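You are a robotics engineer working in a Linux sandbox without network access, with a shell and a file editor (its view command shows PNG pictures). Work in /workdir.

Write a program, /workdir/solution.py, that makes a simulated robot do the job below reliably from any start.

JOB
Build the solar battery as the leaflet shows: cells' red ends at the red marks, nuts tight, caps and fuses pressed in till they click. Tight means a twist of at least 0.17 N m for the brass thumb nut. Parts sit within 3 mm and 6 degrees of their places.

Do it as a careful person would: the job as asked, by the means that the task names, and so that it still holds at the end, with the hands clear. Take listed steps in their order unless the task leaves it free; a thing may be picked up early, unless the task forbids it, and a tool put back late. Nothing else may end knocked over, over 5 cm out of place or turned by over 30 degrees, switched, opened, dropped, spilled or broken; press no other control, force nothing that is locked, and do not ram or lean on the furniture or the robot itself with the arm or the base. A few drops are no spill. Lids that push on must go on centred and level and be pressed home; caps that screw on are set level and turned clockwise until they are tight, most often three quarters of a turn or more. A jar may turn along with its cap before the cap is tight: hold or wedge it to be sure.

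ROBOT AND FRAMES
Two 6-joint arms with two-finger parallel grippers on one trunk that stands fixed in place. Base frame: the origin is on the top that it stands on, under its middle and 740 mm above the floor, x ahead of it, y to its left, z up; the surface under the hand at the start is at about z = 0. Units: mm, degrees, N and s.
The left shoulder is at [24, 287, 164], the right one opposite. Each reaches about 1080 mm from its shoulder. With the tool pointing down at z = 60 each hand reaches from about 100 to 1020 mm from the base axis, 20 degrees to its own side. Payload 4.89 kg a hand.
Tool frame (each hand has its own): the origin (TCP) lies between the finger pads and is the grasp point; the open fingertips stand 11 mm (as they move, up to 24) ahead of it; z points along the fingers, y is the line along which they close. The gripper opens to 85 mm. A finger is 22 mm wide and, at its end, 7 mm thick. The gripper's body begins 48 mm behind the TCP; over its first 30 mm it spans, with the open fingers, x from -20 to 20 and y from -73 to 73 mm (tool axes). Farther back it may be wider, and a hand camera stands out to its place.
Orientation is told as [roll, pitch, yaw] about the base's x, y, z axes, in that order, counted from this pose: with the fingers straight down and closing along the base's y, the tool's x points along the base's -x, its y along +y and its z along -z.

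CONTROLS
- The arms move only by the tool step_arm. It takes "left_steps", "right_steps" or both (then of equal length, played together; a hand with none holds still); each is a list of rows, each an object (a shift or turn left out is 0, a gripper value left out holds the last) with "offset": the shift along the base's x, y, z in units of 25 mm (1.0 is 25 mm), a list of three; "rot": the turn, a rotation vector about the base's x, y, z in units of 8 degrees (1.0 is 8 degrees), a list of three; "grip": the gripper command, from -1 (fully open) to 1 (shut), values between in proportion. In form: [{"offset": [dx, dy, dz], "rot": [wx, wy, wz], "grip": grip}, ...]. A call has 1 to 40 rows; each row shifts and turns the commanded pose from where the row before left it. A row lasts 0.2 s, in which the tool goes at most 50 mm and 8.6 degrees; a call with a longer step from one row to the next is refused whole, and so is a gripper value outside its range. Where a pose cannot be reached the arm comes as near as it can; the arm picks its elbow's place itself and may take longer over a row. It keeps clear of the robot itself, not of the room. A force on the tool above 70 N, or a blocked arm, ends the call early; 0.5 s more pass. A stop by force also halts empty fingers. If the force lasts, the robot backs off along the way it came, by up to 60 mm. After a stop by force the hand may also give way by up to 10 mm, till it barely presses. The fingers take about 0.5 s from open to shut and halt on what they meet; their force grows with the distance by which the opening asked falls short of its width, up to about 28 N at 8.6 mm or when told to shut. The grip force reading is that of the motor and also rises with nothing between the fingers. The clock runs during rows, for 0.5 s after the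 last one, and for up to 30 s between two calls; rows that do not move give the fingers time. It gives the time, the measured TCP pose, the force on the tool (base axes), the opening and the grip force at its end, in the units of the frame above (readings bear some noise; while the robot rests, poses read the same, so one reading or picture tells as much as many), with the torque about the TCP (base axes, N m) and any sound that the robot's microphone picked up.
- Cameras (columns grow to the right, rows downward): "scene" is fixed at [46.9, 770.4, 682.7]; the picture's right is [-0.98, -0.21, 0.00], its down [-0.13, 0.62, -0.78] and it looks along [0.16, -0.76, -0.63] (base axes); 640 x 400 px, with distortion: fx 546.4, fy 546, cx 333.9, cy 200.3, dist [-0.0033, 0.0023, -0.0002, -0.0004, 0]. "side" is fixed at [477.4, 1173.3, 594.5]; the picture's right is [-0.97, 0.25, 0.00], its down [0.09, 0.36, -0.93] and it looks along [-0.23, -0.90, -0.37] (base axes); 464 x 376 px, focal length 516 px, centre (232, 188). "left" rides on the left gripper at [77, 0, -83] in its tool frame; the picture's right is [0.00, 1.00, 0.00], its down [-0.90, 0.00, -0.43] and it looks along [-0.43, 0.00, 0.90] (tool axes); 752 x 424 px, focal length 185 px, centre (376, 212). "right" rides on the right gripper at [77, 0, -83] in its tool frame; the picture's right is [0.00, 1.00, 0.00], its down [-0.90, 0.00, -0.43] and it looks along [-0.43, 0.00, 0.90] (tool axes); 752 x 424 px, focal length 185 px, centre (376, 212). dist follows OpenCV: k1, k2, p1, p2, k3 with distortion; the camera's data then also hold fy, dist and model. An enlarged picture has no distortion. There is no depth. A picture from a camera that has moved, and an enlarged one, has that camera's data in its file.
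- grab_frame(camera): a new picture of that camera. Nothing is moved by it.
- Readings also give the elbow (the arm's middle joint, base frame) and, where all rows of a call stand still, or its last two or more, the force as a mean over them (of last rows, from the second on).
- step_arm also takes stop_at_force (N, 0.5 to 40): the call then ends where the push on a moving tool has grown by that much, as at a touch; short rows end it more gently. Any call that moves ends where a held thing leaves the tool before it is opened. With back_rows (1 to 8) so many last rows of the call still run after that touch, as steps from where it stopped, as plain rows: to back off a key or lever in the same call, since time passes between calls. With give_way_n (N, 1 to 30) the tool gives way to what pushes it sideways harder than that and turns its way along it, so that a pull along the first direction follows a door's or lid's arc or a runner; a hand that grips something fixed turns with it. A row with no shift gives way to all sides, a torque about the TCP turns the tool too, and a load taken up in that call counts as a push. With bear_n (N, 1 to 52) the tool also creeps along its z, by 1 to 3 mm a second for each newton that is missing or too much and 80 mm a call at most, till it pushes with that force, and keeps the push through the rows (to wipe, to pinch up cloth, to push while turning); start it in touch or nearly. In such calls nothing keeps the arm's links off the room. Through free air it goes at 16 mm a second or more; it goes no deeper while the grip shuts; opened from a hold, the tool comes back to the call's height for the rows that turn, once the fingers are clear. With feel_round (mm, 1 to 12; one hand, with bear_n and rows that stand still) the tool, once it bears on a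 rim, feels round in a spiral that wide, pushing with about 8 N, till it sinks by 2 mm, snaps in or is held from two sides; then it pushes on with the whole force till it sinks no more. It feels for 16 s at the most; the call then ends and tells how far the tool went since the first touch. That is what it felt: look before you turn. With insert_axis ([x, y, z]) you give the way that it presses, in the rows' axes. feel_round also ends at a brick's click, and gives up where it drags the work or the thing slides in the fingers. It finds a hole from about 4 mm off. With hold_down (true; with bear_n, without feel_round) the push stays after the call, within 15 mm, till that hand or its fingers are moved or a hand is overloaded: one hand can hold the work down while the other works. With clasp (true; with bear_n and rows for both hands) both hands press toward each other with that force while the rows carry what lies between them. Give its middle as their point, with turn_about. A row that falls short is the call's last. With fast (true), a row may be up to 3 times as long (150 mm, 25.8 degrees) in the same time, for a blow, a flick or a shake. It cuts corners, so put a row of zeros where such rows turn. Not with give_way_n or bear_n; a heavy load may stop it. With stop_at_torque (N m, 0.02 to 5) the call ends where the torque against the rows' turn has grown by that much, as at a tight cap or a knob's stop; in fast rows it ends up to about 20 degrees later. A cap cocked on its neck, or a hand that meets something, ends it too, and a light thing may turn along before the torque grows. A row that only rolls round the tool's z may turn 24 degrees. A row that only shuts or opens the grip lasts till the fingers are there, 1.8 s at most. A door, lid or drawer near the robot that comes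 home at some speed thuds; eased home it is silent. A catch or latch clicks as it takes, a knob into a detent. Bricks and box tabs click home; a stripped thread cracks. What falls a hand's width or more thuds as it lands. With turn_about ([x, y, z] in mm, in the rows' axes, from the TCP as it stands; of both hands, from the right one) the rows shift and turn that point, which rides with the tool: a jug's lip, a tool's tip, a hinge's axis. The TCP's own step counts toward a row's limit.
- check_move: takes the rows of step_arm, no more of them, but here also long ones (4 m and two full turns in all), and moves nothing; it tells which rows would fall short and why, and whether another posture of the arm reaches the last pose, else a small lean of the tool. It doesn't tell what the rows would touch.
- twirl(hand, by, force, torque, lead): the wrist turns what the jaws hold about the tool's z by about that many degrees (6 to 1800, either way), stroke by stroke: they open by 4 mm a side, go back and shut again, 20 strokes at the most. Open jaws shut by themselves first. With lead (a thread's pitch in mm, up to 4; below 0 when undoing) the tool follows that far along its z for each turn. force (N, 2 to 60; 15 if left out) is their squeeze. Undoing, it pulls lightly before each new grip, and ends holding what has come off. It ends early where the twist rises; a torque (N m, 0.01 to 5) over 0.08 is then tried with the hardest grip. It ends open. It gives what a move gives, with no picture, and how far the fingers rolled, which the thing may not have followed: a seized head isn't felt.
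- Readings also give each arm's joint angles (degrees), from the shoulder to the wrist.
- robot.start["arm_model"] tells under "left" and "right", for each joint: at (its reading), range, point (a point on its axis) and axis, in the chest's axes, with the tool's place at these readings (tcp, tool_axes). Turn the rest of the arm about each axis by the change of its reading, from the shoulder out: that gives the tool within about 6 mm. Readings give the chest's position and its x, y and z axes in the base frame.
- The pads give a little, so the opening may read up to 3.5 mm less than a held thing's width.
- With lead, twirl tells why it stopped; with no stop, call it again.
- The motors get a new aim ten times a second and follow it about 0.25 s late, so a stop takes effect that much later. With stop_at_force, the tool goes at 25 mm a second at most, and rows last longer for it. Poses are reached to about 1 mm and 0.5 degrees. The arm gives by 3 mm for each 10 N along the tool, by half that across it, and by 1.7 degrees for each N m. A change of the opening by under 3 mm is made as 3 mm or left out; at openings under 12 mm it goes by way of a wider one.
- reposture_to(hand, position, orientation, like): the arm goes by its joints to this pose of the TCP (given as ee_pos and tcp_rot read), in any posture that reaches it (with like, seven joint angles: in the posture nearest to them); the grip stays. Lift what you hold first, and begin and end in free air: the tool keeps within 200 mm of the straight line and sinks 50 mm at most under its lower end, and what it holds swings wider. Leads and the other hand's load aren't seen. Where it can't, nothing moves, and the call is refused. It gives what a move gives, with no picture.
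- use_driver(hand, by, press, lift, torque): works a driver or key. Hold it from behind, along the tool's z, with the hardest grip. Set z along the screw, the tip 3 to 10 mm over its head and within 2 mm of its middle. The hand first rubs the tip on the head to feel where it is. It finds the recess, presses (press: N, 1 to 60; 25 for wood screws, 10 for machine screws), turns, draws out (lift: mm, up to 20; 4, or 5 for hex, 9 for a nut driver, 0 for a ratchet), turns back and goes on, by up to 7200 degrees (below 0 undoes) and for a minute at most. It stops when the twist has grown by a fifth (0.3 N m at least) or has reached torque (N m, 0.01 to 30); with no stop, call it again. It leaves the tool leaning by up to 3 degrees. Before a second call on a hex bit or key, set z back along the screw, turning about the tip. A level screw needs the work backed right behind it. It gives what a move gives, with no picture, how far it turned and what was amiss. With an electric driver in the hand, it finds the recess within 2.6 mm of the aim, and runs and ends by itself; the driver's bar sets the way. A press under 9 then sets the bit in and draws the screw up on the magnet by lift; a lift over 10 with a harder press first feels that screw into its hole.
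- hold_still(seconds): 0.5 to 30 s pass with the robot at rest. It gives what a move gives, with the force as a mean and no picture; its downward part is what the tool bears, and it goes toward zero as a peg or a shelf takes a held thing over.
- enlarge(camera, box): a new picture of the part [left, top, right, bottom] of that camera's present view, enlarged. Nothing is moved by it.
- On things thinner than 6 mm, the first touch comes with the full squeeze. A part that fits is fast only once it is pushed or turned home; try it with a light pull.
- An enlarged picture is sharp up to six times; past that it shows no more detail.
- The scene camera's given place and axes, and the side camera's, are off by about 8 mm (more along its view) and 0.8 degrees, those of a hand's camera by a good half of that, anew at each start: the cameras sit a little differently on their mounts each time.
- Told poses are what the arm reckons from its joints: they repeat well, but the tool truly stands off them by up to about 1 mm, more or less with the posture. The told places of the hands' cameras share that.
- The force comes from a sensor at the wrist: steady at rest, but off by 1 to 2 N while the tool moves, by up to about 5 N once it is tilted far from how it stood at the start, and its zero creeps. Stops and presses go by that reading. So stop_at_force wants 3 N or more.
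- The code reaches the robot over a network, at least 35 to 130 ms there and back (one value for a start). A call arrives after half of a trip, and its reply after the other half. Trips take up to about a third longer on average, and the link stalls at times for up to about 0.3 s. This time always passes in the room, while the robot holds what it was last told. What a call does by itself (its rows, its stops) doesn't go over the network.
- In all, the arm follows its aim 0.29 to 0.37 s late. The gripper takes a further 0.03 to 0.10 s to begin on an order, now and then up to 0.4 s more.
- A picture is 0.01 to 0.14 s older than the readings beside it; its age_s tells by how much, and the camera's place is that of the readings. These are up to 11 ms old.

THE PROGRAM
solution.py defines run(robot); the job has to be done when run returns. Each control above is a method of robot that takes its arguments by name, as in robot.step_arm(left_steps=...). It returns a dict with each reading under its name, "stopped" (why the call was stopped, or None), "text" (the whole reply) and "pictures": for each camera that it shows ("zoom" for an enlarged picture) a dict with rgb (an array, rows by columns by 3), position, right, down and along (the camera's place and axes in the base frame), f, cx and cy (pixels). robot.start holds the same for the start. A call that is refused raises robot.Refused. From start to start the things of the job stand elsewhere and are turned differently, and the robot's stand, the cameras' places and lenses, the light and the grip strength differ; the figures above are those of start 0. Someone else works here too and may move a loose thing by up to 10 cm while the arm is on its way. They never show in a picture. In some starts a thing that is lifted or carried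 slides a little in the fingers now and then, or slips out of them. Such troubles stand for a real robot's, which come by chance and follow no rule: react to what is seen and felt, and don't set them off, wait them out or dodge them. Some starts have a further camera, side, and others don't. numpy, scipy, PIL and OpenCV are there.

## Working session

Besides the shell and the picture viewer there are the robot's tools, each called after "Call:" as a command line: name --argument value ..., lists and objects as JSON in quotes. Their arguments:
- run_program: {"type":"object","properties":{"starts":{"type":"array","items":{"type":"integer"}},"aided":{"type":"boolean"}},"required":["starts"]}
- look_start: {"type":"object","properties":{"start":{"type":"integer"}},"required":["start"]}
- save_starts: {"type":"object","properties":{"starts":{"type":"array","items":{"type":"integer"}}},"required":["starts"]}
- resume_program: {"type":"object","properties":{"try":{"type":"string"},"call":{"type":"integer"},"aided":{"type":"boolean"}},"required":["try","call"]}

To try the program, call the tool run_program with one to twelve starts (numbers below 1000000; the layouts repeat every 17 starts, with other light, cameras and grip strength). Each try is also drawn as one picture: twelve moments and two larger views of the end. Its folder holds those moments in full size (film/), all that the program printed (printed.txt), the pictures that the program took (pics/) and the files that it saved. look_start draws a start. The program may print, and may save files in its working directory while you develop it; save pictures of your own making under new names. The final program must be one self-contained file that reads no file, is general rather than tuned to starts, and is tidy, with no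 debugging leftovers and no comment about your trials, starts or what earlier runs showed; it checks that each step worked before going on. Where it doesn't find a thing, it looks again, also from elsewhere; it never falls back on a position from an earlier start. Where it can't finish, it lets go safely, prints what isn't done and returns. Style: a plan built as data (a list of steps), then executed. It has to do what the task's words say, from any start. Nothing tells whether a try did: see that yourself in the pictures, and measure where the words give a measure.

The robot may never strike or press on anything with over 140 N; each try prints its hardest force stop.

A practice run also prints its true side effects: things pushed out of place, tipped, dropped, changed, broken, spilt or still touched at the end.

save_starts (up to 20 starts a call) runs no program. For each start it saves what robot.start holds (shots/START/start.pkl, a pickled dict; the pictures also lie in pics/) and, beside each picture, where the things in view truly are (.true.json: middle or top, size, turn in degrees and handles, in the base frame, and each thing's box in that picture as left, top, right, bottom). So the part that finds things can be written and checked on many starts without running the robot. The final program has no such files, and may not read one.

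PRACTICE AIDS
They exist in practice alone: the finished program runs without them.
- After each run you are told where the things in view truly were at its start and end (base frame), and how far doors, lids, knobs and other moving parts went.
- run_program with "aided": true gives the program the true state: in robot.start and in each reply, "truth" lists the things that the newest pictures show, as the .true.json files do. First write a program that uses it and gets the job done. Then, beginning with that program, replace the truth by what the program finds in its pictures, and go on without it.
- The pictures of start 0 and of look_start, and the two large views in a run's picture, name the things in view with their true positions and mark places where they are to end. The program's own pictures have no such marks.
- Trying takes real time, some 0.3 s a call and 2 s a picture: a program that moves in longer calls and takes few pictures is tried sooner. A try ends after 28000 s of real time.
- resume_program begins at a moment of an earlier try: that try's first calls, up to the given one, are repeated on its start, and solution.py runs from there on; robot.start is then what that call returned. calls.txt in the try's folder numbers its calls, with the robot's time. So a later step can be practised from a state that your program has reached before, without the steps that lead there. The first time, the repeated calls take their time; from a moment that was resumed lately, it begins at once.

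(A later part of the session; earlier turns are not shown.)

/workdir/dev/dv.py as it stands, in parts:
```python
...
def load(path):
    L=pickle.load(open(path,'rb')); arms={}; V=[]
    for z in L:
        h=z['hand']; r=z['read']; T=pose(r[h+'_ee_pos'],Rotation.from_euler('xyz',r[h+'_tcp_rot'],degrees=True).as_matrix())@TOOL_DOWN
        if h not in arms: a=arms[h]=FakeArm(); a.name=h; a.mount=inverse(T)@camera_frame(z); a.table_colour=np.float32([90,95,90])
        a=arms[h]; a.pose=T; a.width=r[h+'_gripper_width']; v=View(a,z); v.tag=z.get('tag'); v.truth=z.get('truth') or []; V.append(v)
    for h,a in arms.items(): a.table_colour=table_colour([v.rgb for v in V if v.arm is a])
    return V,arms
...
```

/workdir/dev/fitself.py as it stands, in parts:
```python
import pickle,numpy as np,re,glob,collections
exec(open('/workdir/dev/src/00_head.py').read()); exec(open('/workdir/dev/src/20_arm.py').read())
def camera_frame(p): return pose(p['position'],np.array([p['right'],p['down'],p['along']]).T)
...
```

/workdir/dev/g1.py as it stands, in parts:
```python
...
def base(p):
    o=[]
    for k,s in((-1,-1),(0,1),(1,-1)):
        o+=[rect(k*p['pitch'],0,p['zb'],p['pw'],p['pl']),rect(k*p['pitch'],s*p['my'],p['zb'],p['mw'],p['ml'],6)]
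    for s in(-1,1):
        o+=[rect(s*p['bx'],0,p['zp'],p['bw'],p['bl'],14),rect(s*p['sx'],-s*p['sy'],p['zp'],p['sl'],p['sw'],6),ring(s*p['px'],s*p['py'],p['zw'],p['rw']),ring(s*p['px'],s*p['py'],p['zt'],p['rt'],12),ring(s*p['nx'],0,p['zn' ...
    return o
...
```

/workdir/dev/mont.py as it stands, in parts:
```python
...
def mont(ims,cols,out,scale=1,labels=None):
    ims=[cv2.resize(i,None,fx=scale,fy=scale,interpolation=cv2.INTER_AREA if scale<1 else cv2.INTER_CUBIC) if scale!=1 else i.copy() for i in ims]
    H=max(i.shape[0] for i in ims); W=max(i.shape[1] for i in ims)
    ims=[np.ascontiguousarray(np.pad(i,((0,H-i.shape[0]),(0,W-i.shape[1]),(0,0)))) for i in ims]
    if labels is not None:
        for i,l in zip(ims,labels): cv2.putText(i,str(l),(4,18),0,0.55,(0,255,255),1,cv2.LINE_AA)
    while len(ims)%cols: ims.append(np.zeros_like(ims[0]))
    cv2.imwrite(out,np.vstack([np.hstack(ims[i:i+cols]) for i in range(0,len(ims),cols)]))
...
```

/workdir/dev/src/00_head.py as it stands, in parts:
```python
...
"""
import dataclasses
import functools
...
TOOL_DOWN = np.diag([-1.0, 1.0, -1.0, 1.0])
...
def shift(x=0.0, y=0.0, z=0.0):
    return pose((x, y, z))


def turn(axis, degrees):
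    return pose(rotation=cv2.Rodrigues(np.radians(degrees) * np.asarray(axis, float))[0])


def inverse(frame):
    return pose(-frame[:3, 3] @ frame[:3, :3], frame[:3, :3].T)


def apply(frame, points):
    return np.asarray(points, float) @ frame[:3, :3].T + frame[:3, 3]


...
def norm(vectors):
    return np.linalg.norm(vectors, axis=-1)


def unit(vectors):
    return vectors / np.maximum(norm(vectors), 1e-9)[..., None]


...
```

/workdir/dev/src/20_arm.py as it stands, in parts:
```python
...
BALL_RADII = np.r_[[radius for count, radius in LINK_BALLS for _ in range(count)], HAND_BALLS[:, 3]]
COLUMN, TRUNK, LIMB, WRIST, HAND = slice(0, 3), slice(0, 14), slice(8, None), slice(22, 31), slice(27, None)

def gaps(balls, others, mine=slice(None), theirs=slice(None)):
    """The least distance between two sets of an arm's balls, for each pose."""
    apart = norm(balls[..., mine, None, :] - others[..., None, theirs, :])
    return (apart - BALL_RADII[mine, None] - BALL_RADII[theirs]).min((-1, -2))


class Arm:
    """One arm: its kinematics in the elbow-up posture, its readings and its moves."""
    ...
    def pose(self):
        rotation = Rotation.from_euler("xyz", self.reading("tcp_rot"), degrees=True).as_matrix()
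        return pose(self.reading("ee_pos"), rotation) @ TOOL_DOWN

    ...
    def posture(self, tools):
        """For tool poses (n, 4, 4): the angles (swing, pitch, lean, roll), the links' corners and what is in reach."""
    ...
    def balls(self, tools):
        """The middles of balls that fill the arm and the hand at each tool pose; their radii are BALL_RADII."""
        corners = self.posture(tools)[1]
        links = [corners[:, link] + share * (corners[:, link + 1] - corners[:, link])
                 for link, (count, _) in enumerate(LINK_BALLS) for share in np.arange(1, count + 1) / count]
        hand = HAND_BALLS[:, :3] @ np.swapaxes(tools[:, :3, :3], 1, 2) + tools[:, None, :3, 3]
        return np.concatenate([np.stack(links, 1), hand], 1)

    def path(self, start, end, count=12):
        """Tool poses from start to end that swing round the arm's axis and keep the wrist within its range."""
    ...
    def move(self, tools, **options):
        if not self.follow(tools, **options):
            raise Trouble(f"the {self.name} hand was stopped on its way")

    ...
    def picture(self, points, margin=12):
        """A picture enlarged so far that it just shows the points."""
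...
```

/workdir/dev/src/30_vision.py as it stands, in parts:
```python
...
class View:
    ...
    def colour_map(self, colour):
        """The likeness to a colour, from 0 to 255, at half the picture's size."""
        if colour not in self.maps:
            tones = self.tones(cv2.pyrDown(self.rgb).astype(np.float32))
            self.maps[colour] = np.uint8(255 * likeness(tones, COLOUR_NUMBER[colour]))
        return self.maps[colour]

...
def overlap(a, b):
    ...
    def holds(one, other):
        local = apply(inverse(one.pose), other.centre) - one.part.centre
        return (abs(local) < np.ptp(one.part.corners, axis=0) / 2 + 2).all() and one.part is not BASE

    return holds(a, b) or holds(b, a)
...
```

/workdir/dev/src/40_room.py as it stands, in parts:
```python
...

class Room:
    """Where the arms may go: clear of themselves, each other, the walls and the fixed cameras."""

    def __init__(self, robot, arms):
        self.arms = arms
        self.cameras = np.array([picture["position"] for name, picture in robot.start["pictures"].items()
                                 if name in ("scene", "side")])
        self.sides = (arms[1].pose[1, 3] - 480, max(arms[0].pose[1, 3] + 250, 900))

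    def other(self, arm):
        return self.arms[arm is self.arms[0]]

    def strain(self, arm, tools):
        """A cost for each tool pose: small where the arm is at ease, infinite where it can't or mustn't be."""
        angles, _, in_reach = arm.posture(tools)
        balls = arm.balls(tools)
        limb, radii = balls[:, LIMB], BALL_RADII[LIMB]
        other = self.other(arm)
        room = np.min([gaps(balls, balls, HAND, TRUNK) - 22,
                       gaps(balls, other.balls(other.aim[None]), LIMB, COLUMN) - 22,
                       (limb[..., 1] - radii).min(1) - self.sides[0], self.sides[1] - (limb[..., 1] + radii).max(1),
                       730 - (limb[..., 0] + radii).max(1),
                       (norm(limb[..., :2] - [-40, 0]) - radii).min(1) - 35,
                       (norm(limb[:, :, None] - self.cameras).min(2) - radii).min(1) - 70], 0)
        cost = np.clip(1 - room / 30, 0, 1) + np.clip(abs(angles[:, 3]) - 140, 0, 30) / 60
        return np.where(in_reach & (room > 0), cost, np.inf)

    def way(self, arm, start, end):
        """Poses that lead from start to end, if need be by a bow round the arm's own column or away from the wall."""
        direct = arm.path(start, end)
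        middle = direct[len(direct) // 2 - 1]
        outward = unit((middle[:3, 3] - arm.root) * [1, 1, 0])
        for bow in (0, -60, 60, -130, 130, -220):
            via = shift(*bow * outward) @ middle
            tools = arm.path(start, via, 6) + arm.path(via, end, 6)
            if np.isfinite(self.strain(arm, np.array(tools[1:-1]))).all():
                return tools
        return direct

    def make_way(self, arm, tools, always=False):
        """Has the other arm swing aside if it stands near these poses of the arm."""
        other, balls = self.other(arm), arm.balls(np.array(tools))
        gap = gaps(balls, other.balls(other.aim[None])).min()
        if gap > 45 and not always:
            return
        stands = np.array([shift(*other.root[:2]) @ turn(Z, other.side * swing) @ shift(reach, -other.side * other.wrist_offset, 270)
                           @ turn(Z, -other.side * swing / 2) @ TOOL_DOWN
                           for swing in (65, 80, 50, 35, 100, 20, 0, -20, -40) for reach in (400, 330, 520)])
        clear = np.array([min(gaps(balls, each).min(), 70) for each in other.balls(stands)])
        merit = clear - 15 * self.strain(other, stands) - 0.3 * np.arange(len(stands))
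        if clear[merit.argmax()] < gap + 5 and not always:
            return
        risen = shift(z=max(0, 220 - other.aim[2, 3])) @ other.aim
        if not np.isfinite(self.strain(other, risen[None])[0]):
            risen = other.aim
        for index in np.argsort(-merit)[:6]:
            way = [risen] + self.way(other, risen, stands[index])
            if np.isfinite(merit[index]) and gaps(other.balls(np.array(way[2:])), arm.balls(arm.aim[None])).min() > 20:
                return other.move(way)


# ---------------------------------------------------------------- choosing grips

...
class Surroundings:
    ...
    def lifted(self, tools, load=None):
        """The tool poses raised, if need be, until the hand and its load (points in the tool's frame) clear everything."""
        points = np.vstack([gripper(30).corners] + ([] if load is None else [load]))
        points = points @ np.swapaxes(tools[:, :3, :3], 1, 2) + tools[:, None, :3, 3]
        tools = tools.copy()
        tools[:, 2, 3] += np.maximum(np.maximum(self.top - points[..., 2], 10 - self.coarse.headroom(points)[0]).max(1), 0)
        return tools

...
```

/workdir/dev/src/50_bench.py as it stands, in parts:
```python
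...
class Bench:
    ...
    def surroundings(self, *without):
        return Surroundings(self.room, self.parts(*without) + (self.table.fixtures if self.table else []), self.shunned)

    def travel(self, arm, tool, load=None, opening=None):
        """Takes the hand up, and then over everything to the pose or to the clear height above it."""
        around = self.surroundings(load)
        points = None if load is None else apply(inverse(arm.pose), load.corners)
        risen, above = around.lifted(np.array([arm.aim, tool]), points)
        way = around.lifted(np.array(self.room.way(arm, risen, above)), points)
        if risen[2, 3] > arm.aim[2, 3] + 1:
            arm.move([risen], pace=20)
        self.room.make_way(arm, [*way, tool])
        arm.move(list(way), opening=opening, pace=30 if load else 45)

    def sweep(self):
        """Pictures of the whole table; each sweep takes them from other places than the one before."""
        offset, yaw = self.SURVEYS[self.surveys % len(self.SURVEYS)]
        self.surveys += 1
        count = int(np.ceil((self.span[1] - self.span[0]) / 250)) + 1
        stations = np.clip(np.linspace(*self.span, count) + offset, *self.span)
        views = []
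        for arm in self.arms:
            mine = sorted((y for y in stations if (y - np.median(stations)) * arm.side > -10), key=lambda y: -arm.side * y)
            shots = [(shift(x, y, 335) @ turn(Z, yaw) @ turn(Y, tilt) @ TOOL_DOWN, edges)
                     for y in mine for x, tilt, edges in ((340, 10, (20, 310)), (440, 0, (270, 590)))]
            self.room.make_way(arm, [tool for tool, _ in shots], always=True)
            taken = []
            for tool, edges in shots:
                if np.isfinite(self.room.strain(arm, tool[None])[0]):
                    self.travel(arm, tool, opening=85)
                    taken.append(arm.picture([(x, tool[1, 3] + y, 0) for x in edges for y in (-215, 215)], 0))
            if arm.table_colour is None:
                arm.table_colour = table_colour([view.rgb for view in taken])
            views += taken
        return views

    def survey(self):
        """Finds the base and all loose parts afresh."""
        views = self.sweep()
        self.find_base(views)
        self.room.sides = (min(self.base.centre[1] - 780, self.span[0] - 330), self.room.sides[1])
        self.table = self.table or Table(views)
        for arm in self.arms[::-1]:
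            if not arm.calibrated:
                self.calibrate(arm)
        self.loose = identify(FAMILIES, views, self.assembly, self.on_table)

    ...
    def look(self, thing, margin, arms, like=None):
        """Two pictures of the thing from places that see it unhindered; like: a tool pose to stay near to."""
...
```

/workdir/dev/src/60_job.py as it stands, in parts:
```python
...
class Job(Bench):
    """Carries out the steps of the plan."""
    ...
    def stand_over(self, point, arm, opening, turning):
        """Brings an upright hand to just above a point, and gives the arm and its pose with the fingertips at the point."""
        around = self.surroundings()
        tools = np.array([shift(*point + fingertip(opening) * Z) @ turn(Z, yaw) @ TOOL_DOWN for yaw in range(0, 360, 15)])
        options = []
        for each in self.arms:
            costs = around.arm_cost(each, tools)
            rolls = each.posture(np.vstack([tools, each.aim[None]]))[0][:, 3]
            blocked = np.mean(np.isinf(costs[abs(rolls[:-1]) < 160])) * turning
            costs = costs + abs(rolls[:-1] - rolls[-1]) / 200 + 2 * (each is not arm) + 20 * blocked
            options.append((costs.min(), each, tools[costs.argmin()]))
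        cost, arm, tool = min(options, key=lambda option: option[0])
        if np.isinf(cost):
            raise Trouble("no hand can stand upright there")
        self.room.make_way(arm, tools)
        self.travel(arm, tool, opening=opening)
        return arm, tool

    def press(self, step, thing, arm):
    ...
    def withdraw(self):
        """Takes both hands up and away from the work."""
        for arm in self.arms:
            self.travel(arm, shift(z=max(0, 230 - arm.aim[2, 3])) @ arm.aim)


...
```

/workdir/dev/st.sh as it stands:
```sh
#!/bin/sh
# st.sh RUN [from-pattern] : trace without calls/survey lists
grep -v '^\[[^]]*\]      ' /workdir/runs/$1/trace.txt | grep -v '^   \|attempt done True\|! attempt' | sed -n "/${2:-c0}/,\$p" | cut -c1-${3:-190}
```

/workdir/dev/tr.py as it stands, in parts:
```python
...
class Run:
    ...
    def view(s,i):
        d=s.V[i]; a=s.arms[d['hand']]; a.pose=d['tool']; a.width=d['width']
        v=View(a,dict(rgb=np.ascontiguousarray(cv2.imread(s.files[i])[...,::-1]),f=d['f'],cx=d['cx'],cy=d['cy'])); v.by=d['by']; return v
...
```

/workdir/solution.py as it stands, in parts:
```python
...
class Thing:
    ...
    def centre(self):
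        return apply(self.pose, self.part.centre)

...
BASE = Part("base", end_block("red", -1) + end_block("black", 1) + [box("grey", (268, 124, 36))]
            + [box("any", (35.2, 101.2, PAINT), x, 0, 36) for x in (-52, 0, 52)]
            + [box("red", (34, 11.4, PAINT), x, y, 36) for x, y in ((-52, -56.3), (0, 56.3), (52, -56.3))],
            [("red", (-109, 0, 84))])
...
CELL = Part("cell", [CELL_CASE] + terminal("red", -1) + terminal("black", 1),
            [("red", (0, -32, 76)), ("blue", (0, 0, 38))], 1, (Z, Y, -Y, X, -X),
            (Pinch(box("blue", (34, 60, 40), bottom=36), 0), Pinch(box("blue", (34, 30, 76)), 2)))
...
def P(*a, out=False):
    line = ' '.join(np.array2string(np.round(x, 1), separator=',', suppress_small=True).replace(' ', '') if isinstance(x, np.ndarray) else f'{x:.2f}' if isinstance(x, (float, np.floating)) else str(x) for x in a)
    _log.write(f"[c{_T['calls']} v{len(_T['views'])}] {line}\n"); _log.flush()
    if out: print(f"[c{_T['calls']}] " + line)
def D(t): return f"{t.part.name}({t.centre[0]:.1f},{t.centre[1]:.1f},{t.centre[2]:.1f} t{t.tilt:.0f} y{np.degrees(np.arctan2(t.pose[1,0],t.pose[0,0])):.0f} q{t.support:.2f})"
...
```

```bash
cd /workdir; dev/st.sh 015_start3 '== last cell' | head -12;  dev/st.sh 015_start12 '== clamp' | head -44; tail -22 runs/015_start0/trace.txt | head -5 | cut -c1-250
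```

```text
[c92 v36] == last cell
[c96 v38]   inspect cell(449.2,325.1,51.5 t0 y-90 q0.61) -> cell(449.9,325.5,50.7 t0 y-90 q0.61) cpu1.7
[c96 v38]   choose right cost 1.33  lean 0.01 0.08 open 50.00 to [303.,-8.5,9.1] cpu0.1
[c101 v39]   picked cell(449.3,325.5,50.3 t0 y-90 q0.75) w 33.90
[c104 v40]   line_up base [0.4,-0.3,0.,-0.,0.,-0.1] 0.70 inhand [-1.4,-0.,0.7,0.,-0.7,-0.2] 0.58 tool [303.4,-8.7,95.3]
[c112 v42]   check [2.8,-1.,-0.5,-0.3,-1.9,-0.3] 0.69 base [-0.5,0.,0.1,-0.,-0.,0.1] 0.70
[c112 v42] == last cell
[c121 v46]   ! inspect the cell is not where it was
[c121 v46] == last cell
[c147 v58] survey cpu27 base(349.9,-31.7,50.8 t0 y153 q0.70) back 560 2 
[c147 v58] == last cell
[c173 v70] survey cpu29 base(349.4,-31.9,50.8 t0 y153 q0.70) back 560 2 
[c112 v42] == clamp bar
[c117 v44]   inspect clamp bar(364.7,-315.1,10.8 t0 y0 q0.66) -> clamp bar(396.5,-313.9,19.5 t95 y-0 q0.64) cpu0.7
[c117 v44]   ! choose the clamp bar can't be reached
[c117 v44] == clamp bar
[c122 v46]   inspect clamp bar(396.5,-313.9,19.5 t95 y-0 q0.44) -> clamp bar(364.5,-315.1,11.4 t0 y-0 q0.73) cpu0.7
[c122 v46]   choose left cost 1.96  lean 0.00 0.14 open 26.00 to [389.9,-59.7,84.8] cpu0.1
[c128 v47]   picked clamp bar(364.3,-315.2,11.5 t0 y-0 q0.71) w 17.90
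[c131 v48]   line_up base [0.3,-0.4,0.1,-0.,-0.,-0.] 0.59 inhand [-0.6,0.2,-1.1,0.1,-0.1,0.2] 0.82 tool [390.,-59.5,110.2]
[c140 v50]   check [-0.6,0.6,0.4,0.2,7.2,0.1] 0.79 base [0.3,0.1,0.1,0.1,-0.1,0.1] 0.64
[c149 v52]   check [-0.2,0.3,0.,0.1,5.8,0.] 0.77 base [0.2,0.2,0.,0.1,-0.,-0.] 0.63
[c158 v54]   check [1.,0.1,-0.2,0.3,-1.3,0.1] 0.70 base [-0.1,-0.1,0.,-0.1,-0.,0.] 0.63
[c158 v54] == red busbar
[c164 v56]   inspect red busbar(354.5,203.2,9.9 t0 y96 q0.56) -> red busbar(355.1,202.8,10.7 t0 y96 q0.80) cpu0.6
[c164 v56]   choose right cost 0.46  lean 0.00 0.07 open 35.00 to [357.2,18.1,87.9] cpu0.1
[c169 v57]   picked red busbar(354.7,203.2,10.6 t0 y96 q0.72) w 18.70
[c172 v58]   line_up base [-0.2,0.5,-0.2,-0.,-0.1,0.2] 0.75 inhand [-0.,0.,-0.3,0.,0.3,0.] 0.60 tool [356.6,18.1,114.]
[c180 v60]   check [-0.4,0.4,0.9,0.,0.8,0.3] 0.78 base [-0.1,-0.3,-0.2,-0.1,0.1,-0.1] 0.76
[c180 v60] == first orange busbar
[c184 v62]   inspect orange busbar(285.8,30.2,5.5 t0 y69 q0.86) -> orange busbar(286.1,30.2,5.5 t0 y69 q0.79) cpu0.8
[c184 v62]   choose left cost 1.25 staged lean 0.00 0.00 open 40.00 to [200.,-20.,0.] cpu0.8
[c190 v63]   picked orange busbar(286.2,30.5,5.2 t0 y69 q0.71) w 23.90
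[c195 v63] attempt done False cpu2
[c195 v63] == first orange busbar
[c200 v65]   inspect orange busbar(200.6,-20.1,5.6 t0 y30 q0.71) -> orange busbar(200.5,-19.5,-0.4 t180 y30 q0.48) cpu0.5
[c200 v65]   ! choose the orange busbar can't be reached
[c200 v65] == first orange busbar
[c208 v69]   ! inspect the orange busbar is not where it was
[c208 v69] == first orange busbar
[c212 v71]   inspect orange busbar(200.5,-19.5,-0.4 t180 y30 q0.28) -> orange busbar(200.6,-20.0,5.0 t0 y30 q0.69) cpu0.6
[c212 v71]   choose left cost 0.46  lean 0.01 0.15 open 35.00 to [422.7,-33.3,87.7] cpu0.1
[c217 v72]   picked orange busbar(200.4,-20.1,4.7 t0 y30 q0.84) w 18.70
[c220 v73]   ! line_up the orange busbar has slid in the fingers
[c224 v73] == first orange busbar
[c229 v75]   inspect orange busbar(200.8,-20.2,4.8 t0 y30 q0.42) -> orange busbar(200.9,-20.1,4.5 t0 y30 q0.74) cpu0.4
[c229 v75]   choose left cost 0.47  lean 0.00 0.16 open 35.00 to [422.7,-34.1,87.5] cpu0.1
[c234 v76]   picked orange busbar(200.8,-20.5,4.3 t0 y30 q0.86) w 18.70
[c237 v77]   ! line_up the orange busbar has slid in the fingers
[c241 v77] == first orange busbar
[c246 v79]   inspect orange busbar(201.1,-21.0,4.2 t0 y30 q0.44) -> orange busbar(201.7,-20.8,0.1 t180 y30 q0.47) cpu0.4
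[c246 v79]   ! choose the orange busbar can't be reached
[c246 v79] == first orange busbar
[c250 v81]   inspect orange busbar(201.7,-20.8,0.1 t180 y30 q0.27) -> orange busbar(182.4,-32.0,-0.4 t173 y30 q0.48) cpu0.5
[c250 v81]   ! choose the orange busbar can't be reached
[c250 v81] == first orange busbar
[c359 v101]   ! inspect the right hand was stopped on its way
[c359 v101]   ! attempt the right hand was stopped on its way
[c360 v101]      l step_ 12  [503.2,115.9,270.4] [0.1,0.1,-10.1] F [0.,-0.3,0.2] w 28.90
[c361 v101]      r step_ 12  [294.7,342.3,167.5] [0.,-0.1,180.] F [0.2,0.2,0.2] w 85.20 right hand out of reach, approached as far as the arm can: row 3 (row 3: the arm would mee
[c361 v101] Traceback (most recent call last):
```

```bash
cd /workdir/dev; cat > t7.py <<'E'
from tr import *
ims=[];lab=[]
for name,idx,cols in (('015_start0',(59,60),('orange','copper')),('015_start12',(63,64,72),('orange','copper')),('015_start0',(42,43),('white',))):
    R=Run(name)
    for i in idx:
        v=R.view(i); a=gam(v.rgb); m=np.dstack([cv2.resize(v.colour_map(cols[k%len(cols)]),tuple(v.size)) for k in range(3)])
        ims+= [a,m]; lab+=[f'{name} {i}',str(cols)]
mont(ims,4,'/workdir/view/m.png',.45,lab)
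E
python3 t7.py
```

```text
(no output)
```

View /workdir/view/m.png

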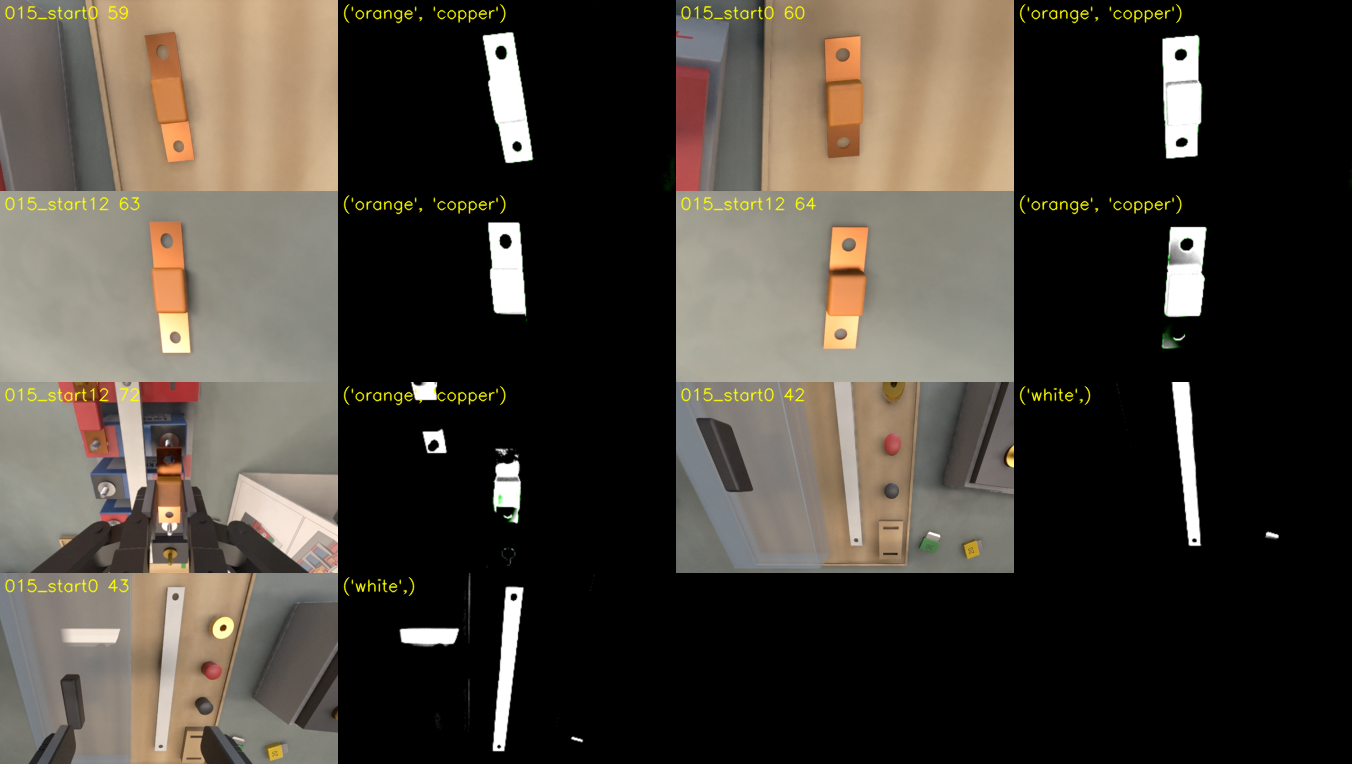

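```bash
cd /workdir; grep -E '^\[c(33[6-9]|34[0-4]) ' runs/015_start0/trace.txt | cut -c1-230; cd dev; cat > t8.py <<'E'
from tr import *
st=pickle.load(open('/workdir/shots/0/start.pkl','rb'))
class Rb: start=st
L,Rr=Arm(Rb,'left'),Arm(Rb,'right')
def T(p,r): return pose(p,Rotation.from_euler('xyz',r,degrees=True).as_matrix())@TOOL_DOWN
l=T([503.2,115.9,270.4],[0,0,-10]); r=T([294.7,342.3,167.5],[0,0,180])
print(L.posture(l[None])[0],L.posture(l[None])[1].round(),Rr.posture(r[None])[0],Rr.posture(r[None])[1].round())
print(gaps(L.balls(l[None]),Rr.balls(r[None])))
E
python3 t8.py
```

```text
[c337 v95]      r step_ 12  [331.,-0.6,252.8] [-0.1,-0.1,-89.8] F [0.2,-0.5,0.7] w 85.20
[c338 v96]   ! inspect the orange busbar is not where it was
[c338 v96]   ! attempt the orange busbar is not where it was
[c338 v96] == first orange busbar
[c339 v96]      l step_ 13  [459.6,285.5,270.1] [0.2,-0.2,0.] F [-0.1,-0.5,0.3] w 28.90
[c340 v96]      r step_ 36  [227.6,281.2,152.5] [0.,-0.3,-179.9] F [1.,-0.1,0.2] w 85.20
[c342 v97]      l step_ 13  [503.2,115.7,270.5] [0.1,0.1,-10.1] F [0.,0.,-0.1] w 28.90
[c343 v97]      r step_ 12  [296.1,343.8,152.7] [0.,-0.3,-180.] F [0.,0.2,0.4] w 85.20 right hand out of reach, approached as far as the arm can: row 8 (row 8: the arm would mee
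[c343 v97]   ! inspect the right hand was stopped on its way
[c343 v97]   ! attempt the right hand was stopped on its way
[c343 v97] == first orange busbar
[c344 v97]      r step_ 12  [227.7,280.3,153.5] [-0.2,0.3,-180.] F [0.5,0.,0.] w 85.20
[[-20.01588947   0.           0.          10.01588947]] [[[ 60. 420.   0.]
  [ 60. 420. 164.]
  [ 13. 290. 164.]
  [ 46. 278. 588.]
  [ 94. 408. 588.]
  [455. 276. 512.]
  [409. 150. 512.]
  [503. 116. 512.]
  [503. 116. 380.]]] [[ 63.23893004   0.           0.         116.76106996]] [[[  60. -420.    0.]
  [  60. -420.  164.]
  [ -63. -358.  164.]
  [  71.  -91.  467.]
  [ 194. -154.  467.]
  [ 369.  193.  410.]
  [ 250.  253.  410.]
  [ 295.  342.  410.]
  [ 295.  342.  278.]]]
[8.09869852]
```

```bash
cd /workdir/dev; python3 - <<'E'
p='src/40_room.py'; s=open(p).read()
a=s.index('class Room:'); b=s.index('# ---------------------------------------------------------------- choosing grips')
s=s[:a]+'''class Room:
    """Where the arms may go: clear of themselves, the walls and the fixed cameras. While one works, the other stands aside."""

    def __init__(self, robot, arms):
        self.arms = arms
        self.cameras = np.array([picture["position"] for name, picture in robot.start["pictures"].items()
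                                 if name in ("scene", "side")])
        self.sides = (min(arms[1].pose[1, 3] - 470, -520), max(arms[0].pose[1, 3] + 250, 900))
        self.stands, self.parked = {}, {}
        for arm in arms:
            stands = np.array([shift(*arm.root[:2]) @ turn(Z, arm.side * swing) @ shift(reach, -arm.side * arm.wrist_offset, 270)
                               @ turn(Z, -arm.side * swing / 2) @ TOOL_DOWN
                               for swing, reach in ((65, 380), (95, 300), (45, 330), (30, 400), (15, 400), (0, 400), (-15, 400))])
            self.stands[arm] = stands[np.argsort(self.leeway(arm, arm.balls(stands)) < 5, kind="stable")[:3]]
            self.stands[arm] = self.stands[arm][np.r_[True, self.leeway(arm, arm.balls(self.stands[arm][1:])) >= 5]]

    def other(self, arm):
        return self.arms[arm is self.arms[0]]

    def leeway(self, arm, balls):
        """For each pose, how far the arm is from coming too near itself or the room."""
        limb, radii = balls[:, LIMB], BALL_RADII[LIMB]
        return np.min([gaps(balls, balls, HAND, TRUNK) - 22,
                       (limb[..., 1] - radii).min(1) - self.sides[0], self.sides[1] - (limb[..., 1] + radii).max(1),
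                       730 - (limb[..., 0] + radii).max(1),
                       (norm(limb[..., :2] - [-40, 0]) - radii).min(1) - 35,
                       (norm(limb[:, :, None] - self.cameras).min(2) - radii).min(1) - 70], 0)

    def passing(self, arm, balls):
        """For each stand of the other arm and each pose, how far the arm is from coming too near it."""
        other = self.other(arm)
        return np.array([gaps(balls, stand, OUTER) - 22 for stand in other.balls(self.stands[other])])

    def strain(self, arm, tools):
        """A cost for each tool pose: small where the arm is at ease, infinite where it can't or mustn't be."""
        angles, corners, in_reach = arm.posture(tools)
        balls = arm.balls(tools)
        room = np.minimum(self.leeway(arm, balls), self.passing(arm, balls).max(0))
        cost = (np.clip(1 - room / 30, 0, 1) + np.clip(abs(angles[:, 3]) - 140, 0, 30) / 60
                + np.clip(norm(corners[:, -1] - arm.root) - 680, 0, 200) / 150)
        return np.where(in_reach & (room > 0), cost, np.inf)

    def way(self, arm, start, end):
        """Poses that lead from start to end, if need be by a bow round the arm's own column or away from the wall."""
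        direct = arm.path(start, end)
        middle = direct[len(direct) // 2 - 1]
        outward = unit((middle[:3, 3] - arm.root) * [1, 1, 0])
        for bow in (0, -60, 60, -130, 130, -220):
            via = shift(*bow * outward) @ middle
            tools = arm.path(start, via, 6) + arm.path(via, end, 6)
            if np.isfinite(self.strain(arm, np.array(tools[1:-1]))).all():
                return tools
        return direct

    def stand_for(self, arm, tools):
        """The number of the stand at which the other arm leaves the most room for these poses."""
        other = self.other(arm)
        room = np.minimum(self.passing(arm, arm.balls(np.array(tools))).min(1), 25)
        return np.argmax(room + 4 * (np.arange(len(room)) == self.parked.get(other)))


'''+s[b:]
open(p,'w').write(s)
p='src/20_arm.py'; s=open(p).read()
s=s.replace('COLUMN, TRUNK, LIMB, WRIST, HAND = slice(0, 3), slice(0, 14), slice(8, None), slice(22, 31), slice(27, None)',
 'TRUNK, LIMB, OUTER, WRIST, HAND = slice(0, 14), slice(8, None), slice(18, None), slice(22, 31), slice(27, None)')
s=s.replace('''    apart = norm(balls[..., mine, None, :] - others[..., None, theirs, :])
''','''    mine_at, theirs_at = balls[..., mine, :], others[..., theirs, :]
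    apart = np.sqrt(abs(np.sum(mine_at ** 2, -1)[..., None] + np.sum(theirs_at ** 2, -1)[..., None, :]
                        - 2 * mine_at @ np.swapaxes(theirs_at, -1, -2)))
''')
open(p,'w').write(s)
p='src/50_bench.py'; s=open(p).read()
a=s.index('    def travel('); b=s.index('    def sweep(')
s=s[:a]+'''    def travel(self, arm, tool, load=None, opening=None, parking=False):
        """Takes the hand up, and then over everything to the pose or to the clear height above it."""
        around = self.surroundings(load)
        points = None if load is None else apply(inverse(arm.pose), load.corners)
        risen, above = around.lifted(np.array([arm.aim, tool]), points)
        way = around.lifted(np.array(self.room.way(arm, risen, above)), points)
        if risen[2, 3] > arm.aim[2, 3] + 1:
            arm.move([risen], pace=20)
        if not parking:
            self.make_way(arm, [*way, tool])
        self.room.parked.pop(arm, None)
        arm.move(list(way), opening=opening, pace=30 if load else 45)

    def make_way(self, arm, tools):
        """Has the other arm stand aside for these poses of the arm."""
        other, number = self.room.other(arm), self.room.stand_for(arm, tools)
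        if self.room.parked.get(other) != number:
            self.travel(other, self.room.stands[other][number], parking=True)
            self.room.parked[other] = number

'''+s[b:]
s=s.replace("            self.room.make_way(arm, [tool for tool, _ in shots], always=True)\n","")
s=s.replace("        self.room.sides = (min(self.base.centre[1] - 780, self.span[0] - 330), self.room.sides[1])\n","")
open(p,'w').write(s)
p='src/60_job.py'; s=open(p).read()
s=s.replace('''        self.room.make_way(arm, tools)
        self.travel(arm, tool, opening=opening)
''','''        self.travel(arm, tool, opening=opening)
        self.make_way(arm, tools)
''')
s=s.replace('''            self.travel(arm, shift(z=max(0, 230 - arm.aim[2, 3])) @ arm.aim)
''','''            if arm not in self.room.parked:
                with contextlib.suppress(Trouble):
                    self.travel(arm, self.room.stands[arm][0], parking=True)
''')
open(p,'w').write(s)
p='src/00_head.py'; s=open(p).read(); s=s.replace('import dataclasses','import contextlib\nimport dataclasses'); open(p,'w').write(s)
p='src/30_vision.py'; s=open(p).read()
s=s.replace('''        local = apply(inverse(one.pose), other.centre) - one.part.centre
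        return (abs(local) < np.ptp(one.part.corners, axis=0) / 2 + 2).all() and one.part is not BASE
''','''        offset = other.centre - one.centre
        offset[2] -= np.clip(offset[2], -8, 8)
        return (abs(offset @ one.pose[:3, :3]) < np.ptp(one.part.corners, axis=0) / 2 + 2).all()
''')
open(p,'w').write(s)
E
cat > t8.py <<'E'
from tr import *
for s in range(17):
    class Rb: start=pickle.load(open(f'/workdir/shots/{s}/start.pkl','rb'))
    A=[Arm(Rb,'left'),Arm(Rb,'right')]; r=Room(Rb,A)
    print(s,np.round(r.sides),[a.posture(r.stands[a])[0][:,0].round().tolist() for a in A],r.cameras.round().tolist())
E
python3 t8.py
cat > collect.py <<'E'

def _run(robot):
    job = Job(robot); job.survey()
    for t in sorted(job.loose, key=lambda t: -t.centre[1]):
        if t.part in (CELL,) and sum(x.part is CELL and x.centre[1] > t.centre[1] for x in job.loose): continue
        try: job.look(t, 18, job.arms); P('look', D(t))
        except Trouble as e: P('trouble', D(t), e, out=True)
    job.withdraw()
E
./mk.sh; cat collect.py >> ../solution.py
```

```text
0 [-856.  900.] [[65.0, 95.0, 45.0], [-65.0, -95.0, -45.0]] [[47.0, 770.0, 683.0], [477.0, 1173.0, 594.0]]
1 [-520. 1173.] [[65.0, 95.0, 45.0], [-0.0, 15.0]] [[122.0, -441.0, 1235.0], [-12.0, 464.0, 1160.0]]
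2 [-831.  900.] [[65.0, 95.0, 45.0], [-65.0, -95.0, -45.0]] [[181.0, 795.0, 661.0], [8.0, -94.0, 1136.0]]
3 [-786.  900.] [[65.0, 45.0, 30.0], [-65.0, -45.0, -30.0]] [[247.0, -831.0, 766.0], [110.0, 835.0, 456.0]]
4 [-776.  900.] [[65.0, 95.0, 45.0], [-45.0, -30.0, -15.0]] [[-3.0, -844.0, 755.0], [615.0, 770.0, 435.0]]
5 [-588.  900.] [[65.0, 95.0, 45.0], [-15.0, 0.0, 15.0]] [[25.0, -109.0, 1129.0], [241.0, 992.0, 487.0]]
6 [-839.  900.] [[65.0, 95.0, 45.0], [-65.0, -95.0, -45.0]] [[76.0, 1088.0, 818.0], [-22.0, -118.0, 1100.0]]
7 [-520. 1139.] [[65.0, 95.0, 45.0], [-0.0, 15.0]] [[-92.0, 23.0, 839.0], [432.0, 1351.0, 409.0]]
8 [-846.  900.] [[65.0, 95.0, 45.0], [-65.0, -95.0, -45.0]] [[68.0, -73.0, 1123.0], [478.0, 838.0, 558.0]]
9 [-798.  900.] [[65.0, 95.0, 45.0], [-65.0, -45.0, -30.0]] [[76.0, -373.0, 1065.0], [462.0, 1176.0, 542.0]]
10 [-895.  900.] [[65.0, 95.0, 45.0], [-65.0, -95.0, -45.0]] [[72.0, -821.0, 760.0], [419.0, 860.0, 414.0]]
11 [-860.  900.] [[65.0, 95.0, 45.0], [-65.0, -95.0, -45.0]] [[148.0, 822.0, 1166.0], [48.0, 845.0, 473.0]]
12 [-787.  900.] [[65.0, 95.0, 45.0], [-65.0, -45.0, -30.0]] [[176.0, -614.0, 953.0], [39.0, 10.0, 1101.0]]
13 [-864.  900.] [[65.0, 95.0, 45.0], [-65.0, -95.0, -45.0]] [[-187.0, -491.0, 965.0], [-15.0, 1223.0, 485.0]]
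14 [-536.  900.] [[65.0, 95.0, 45.0], [0.0, 15.0]] [[43.0, -27.0, 1087.0], [320.0, 987.0, 403.0]]
15 [-859.  900.] [[65.0, 95.0, 45.0], [-65.0, -95.0, -45.0]] [[27.0, -230.0, 1116.0], [14.0, 782.0, 568.0]]
16 [-765.  900.] [[65.0, 45.0, 30.0], [-45.0, -30.0, -15.0]] [[280.0, -821.0, 726.0], [89.0, 787.0, 516.0]]
```

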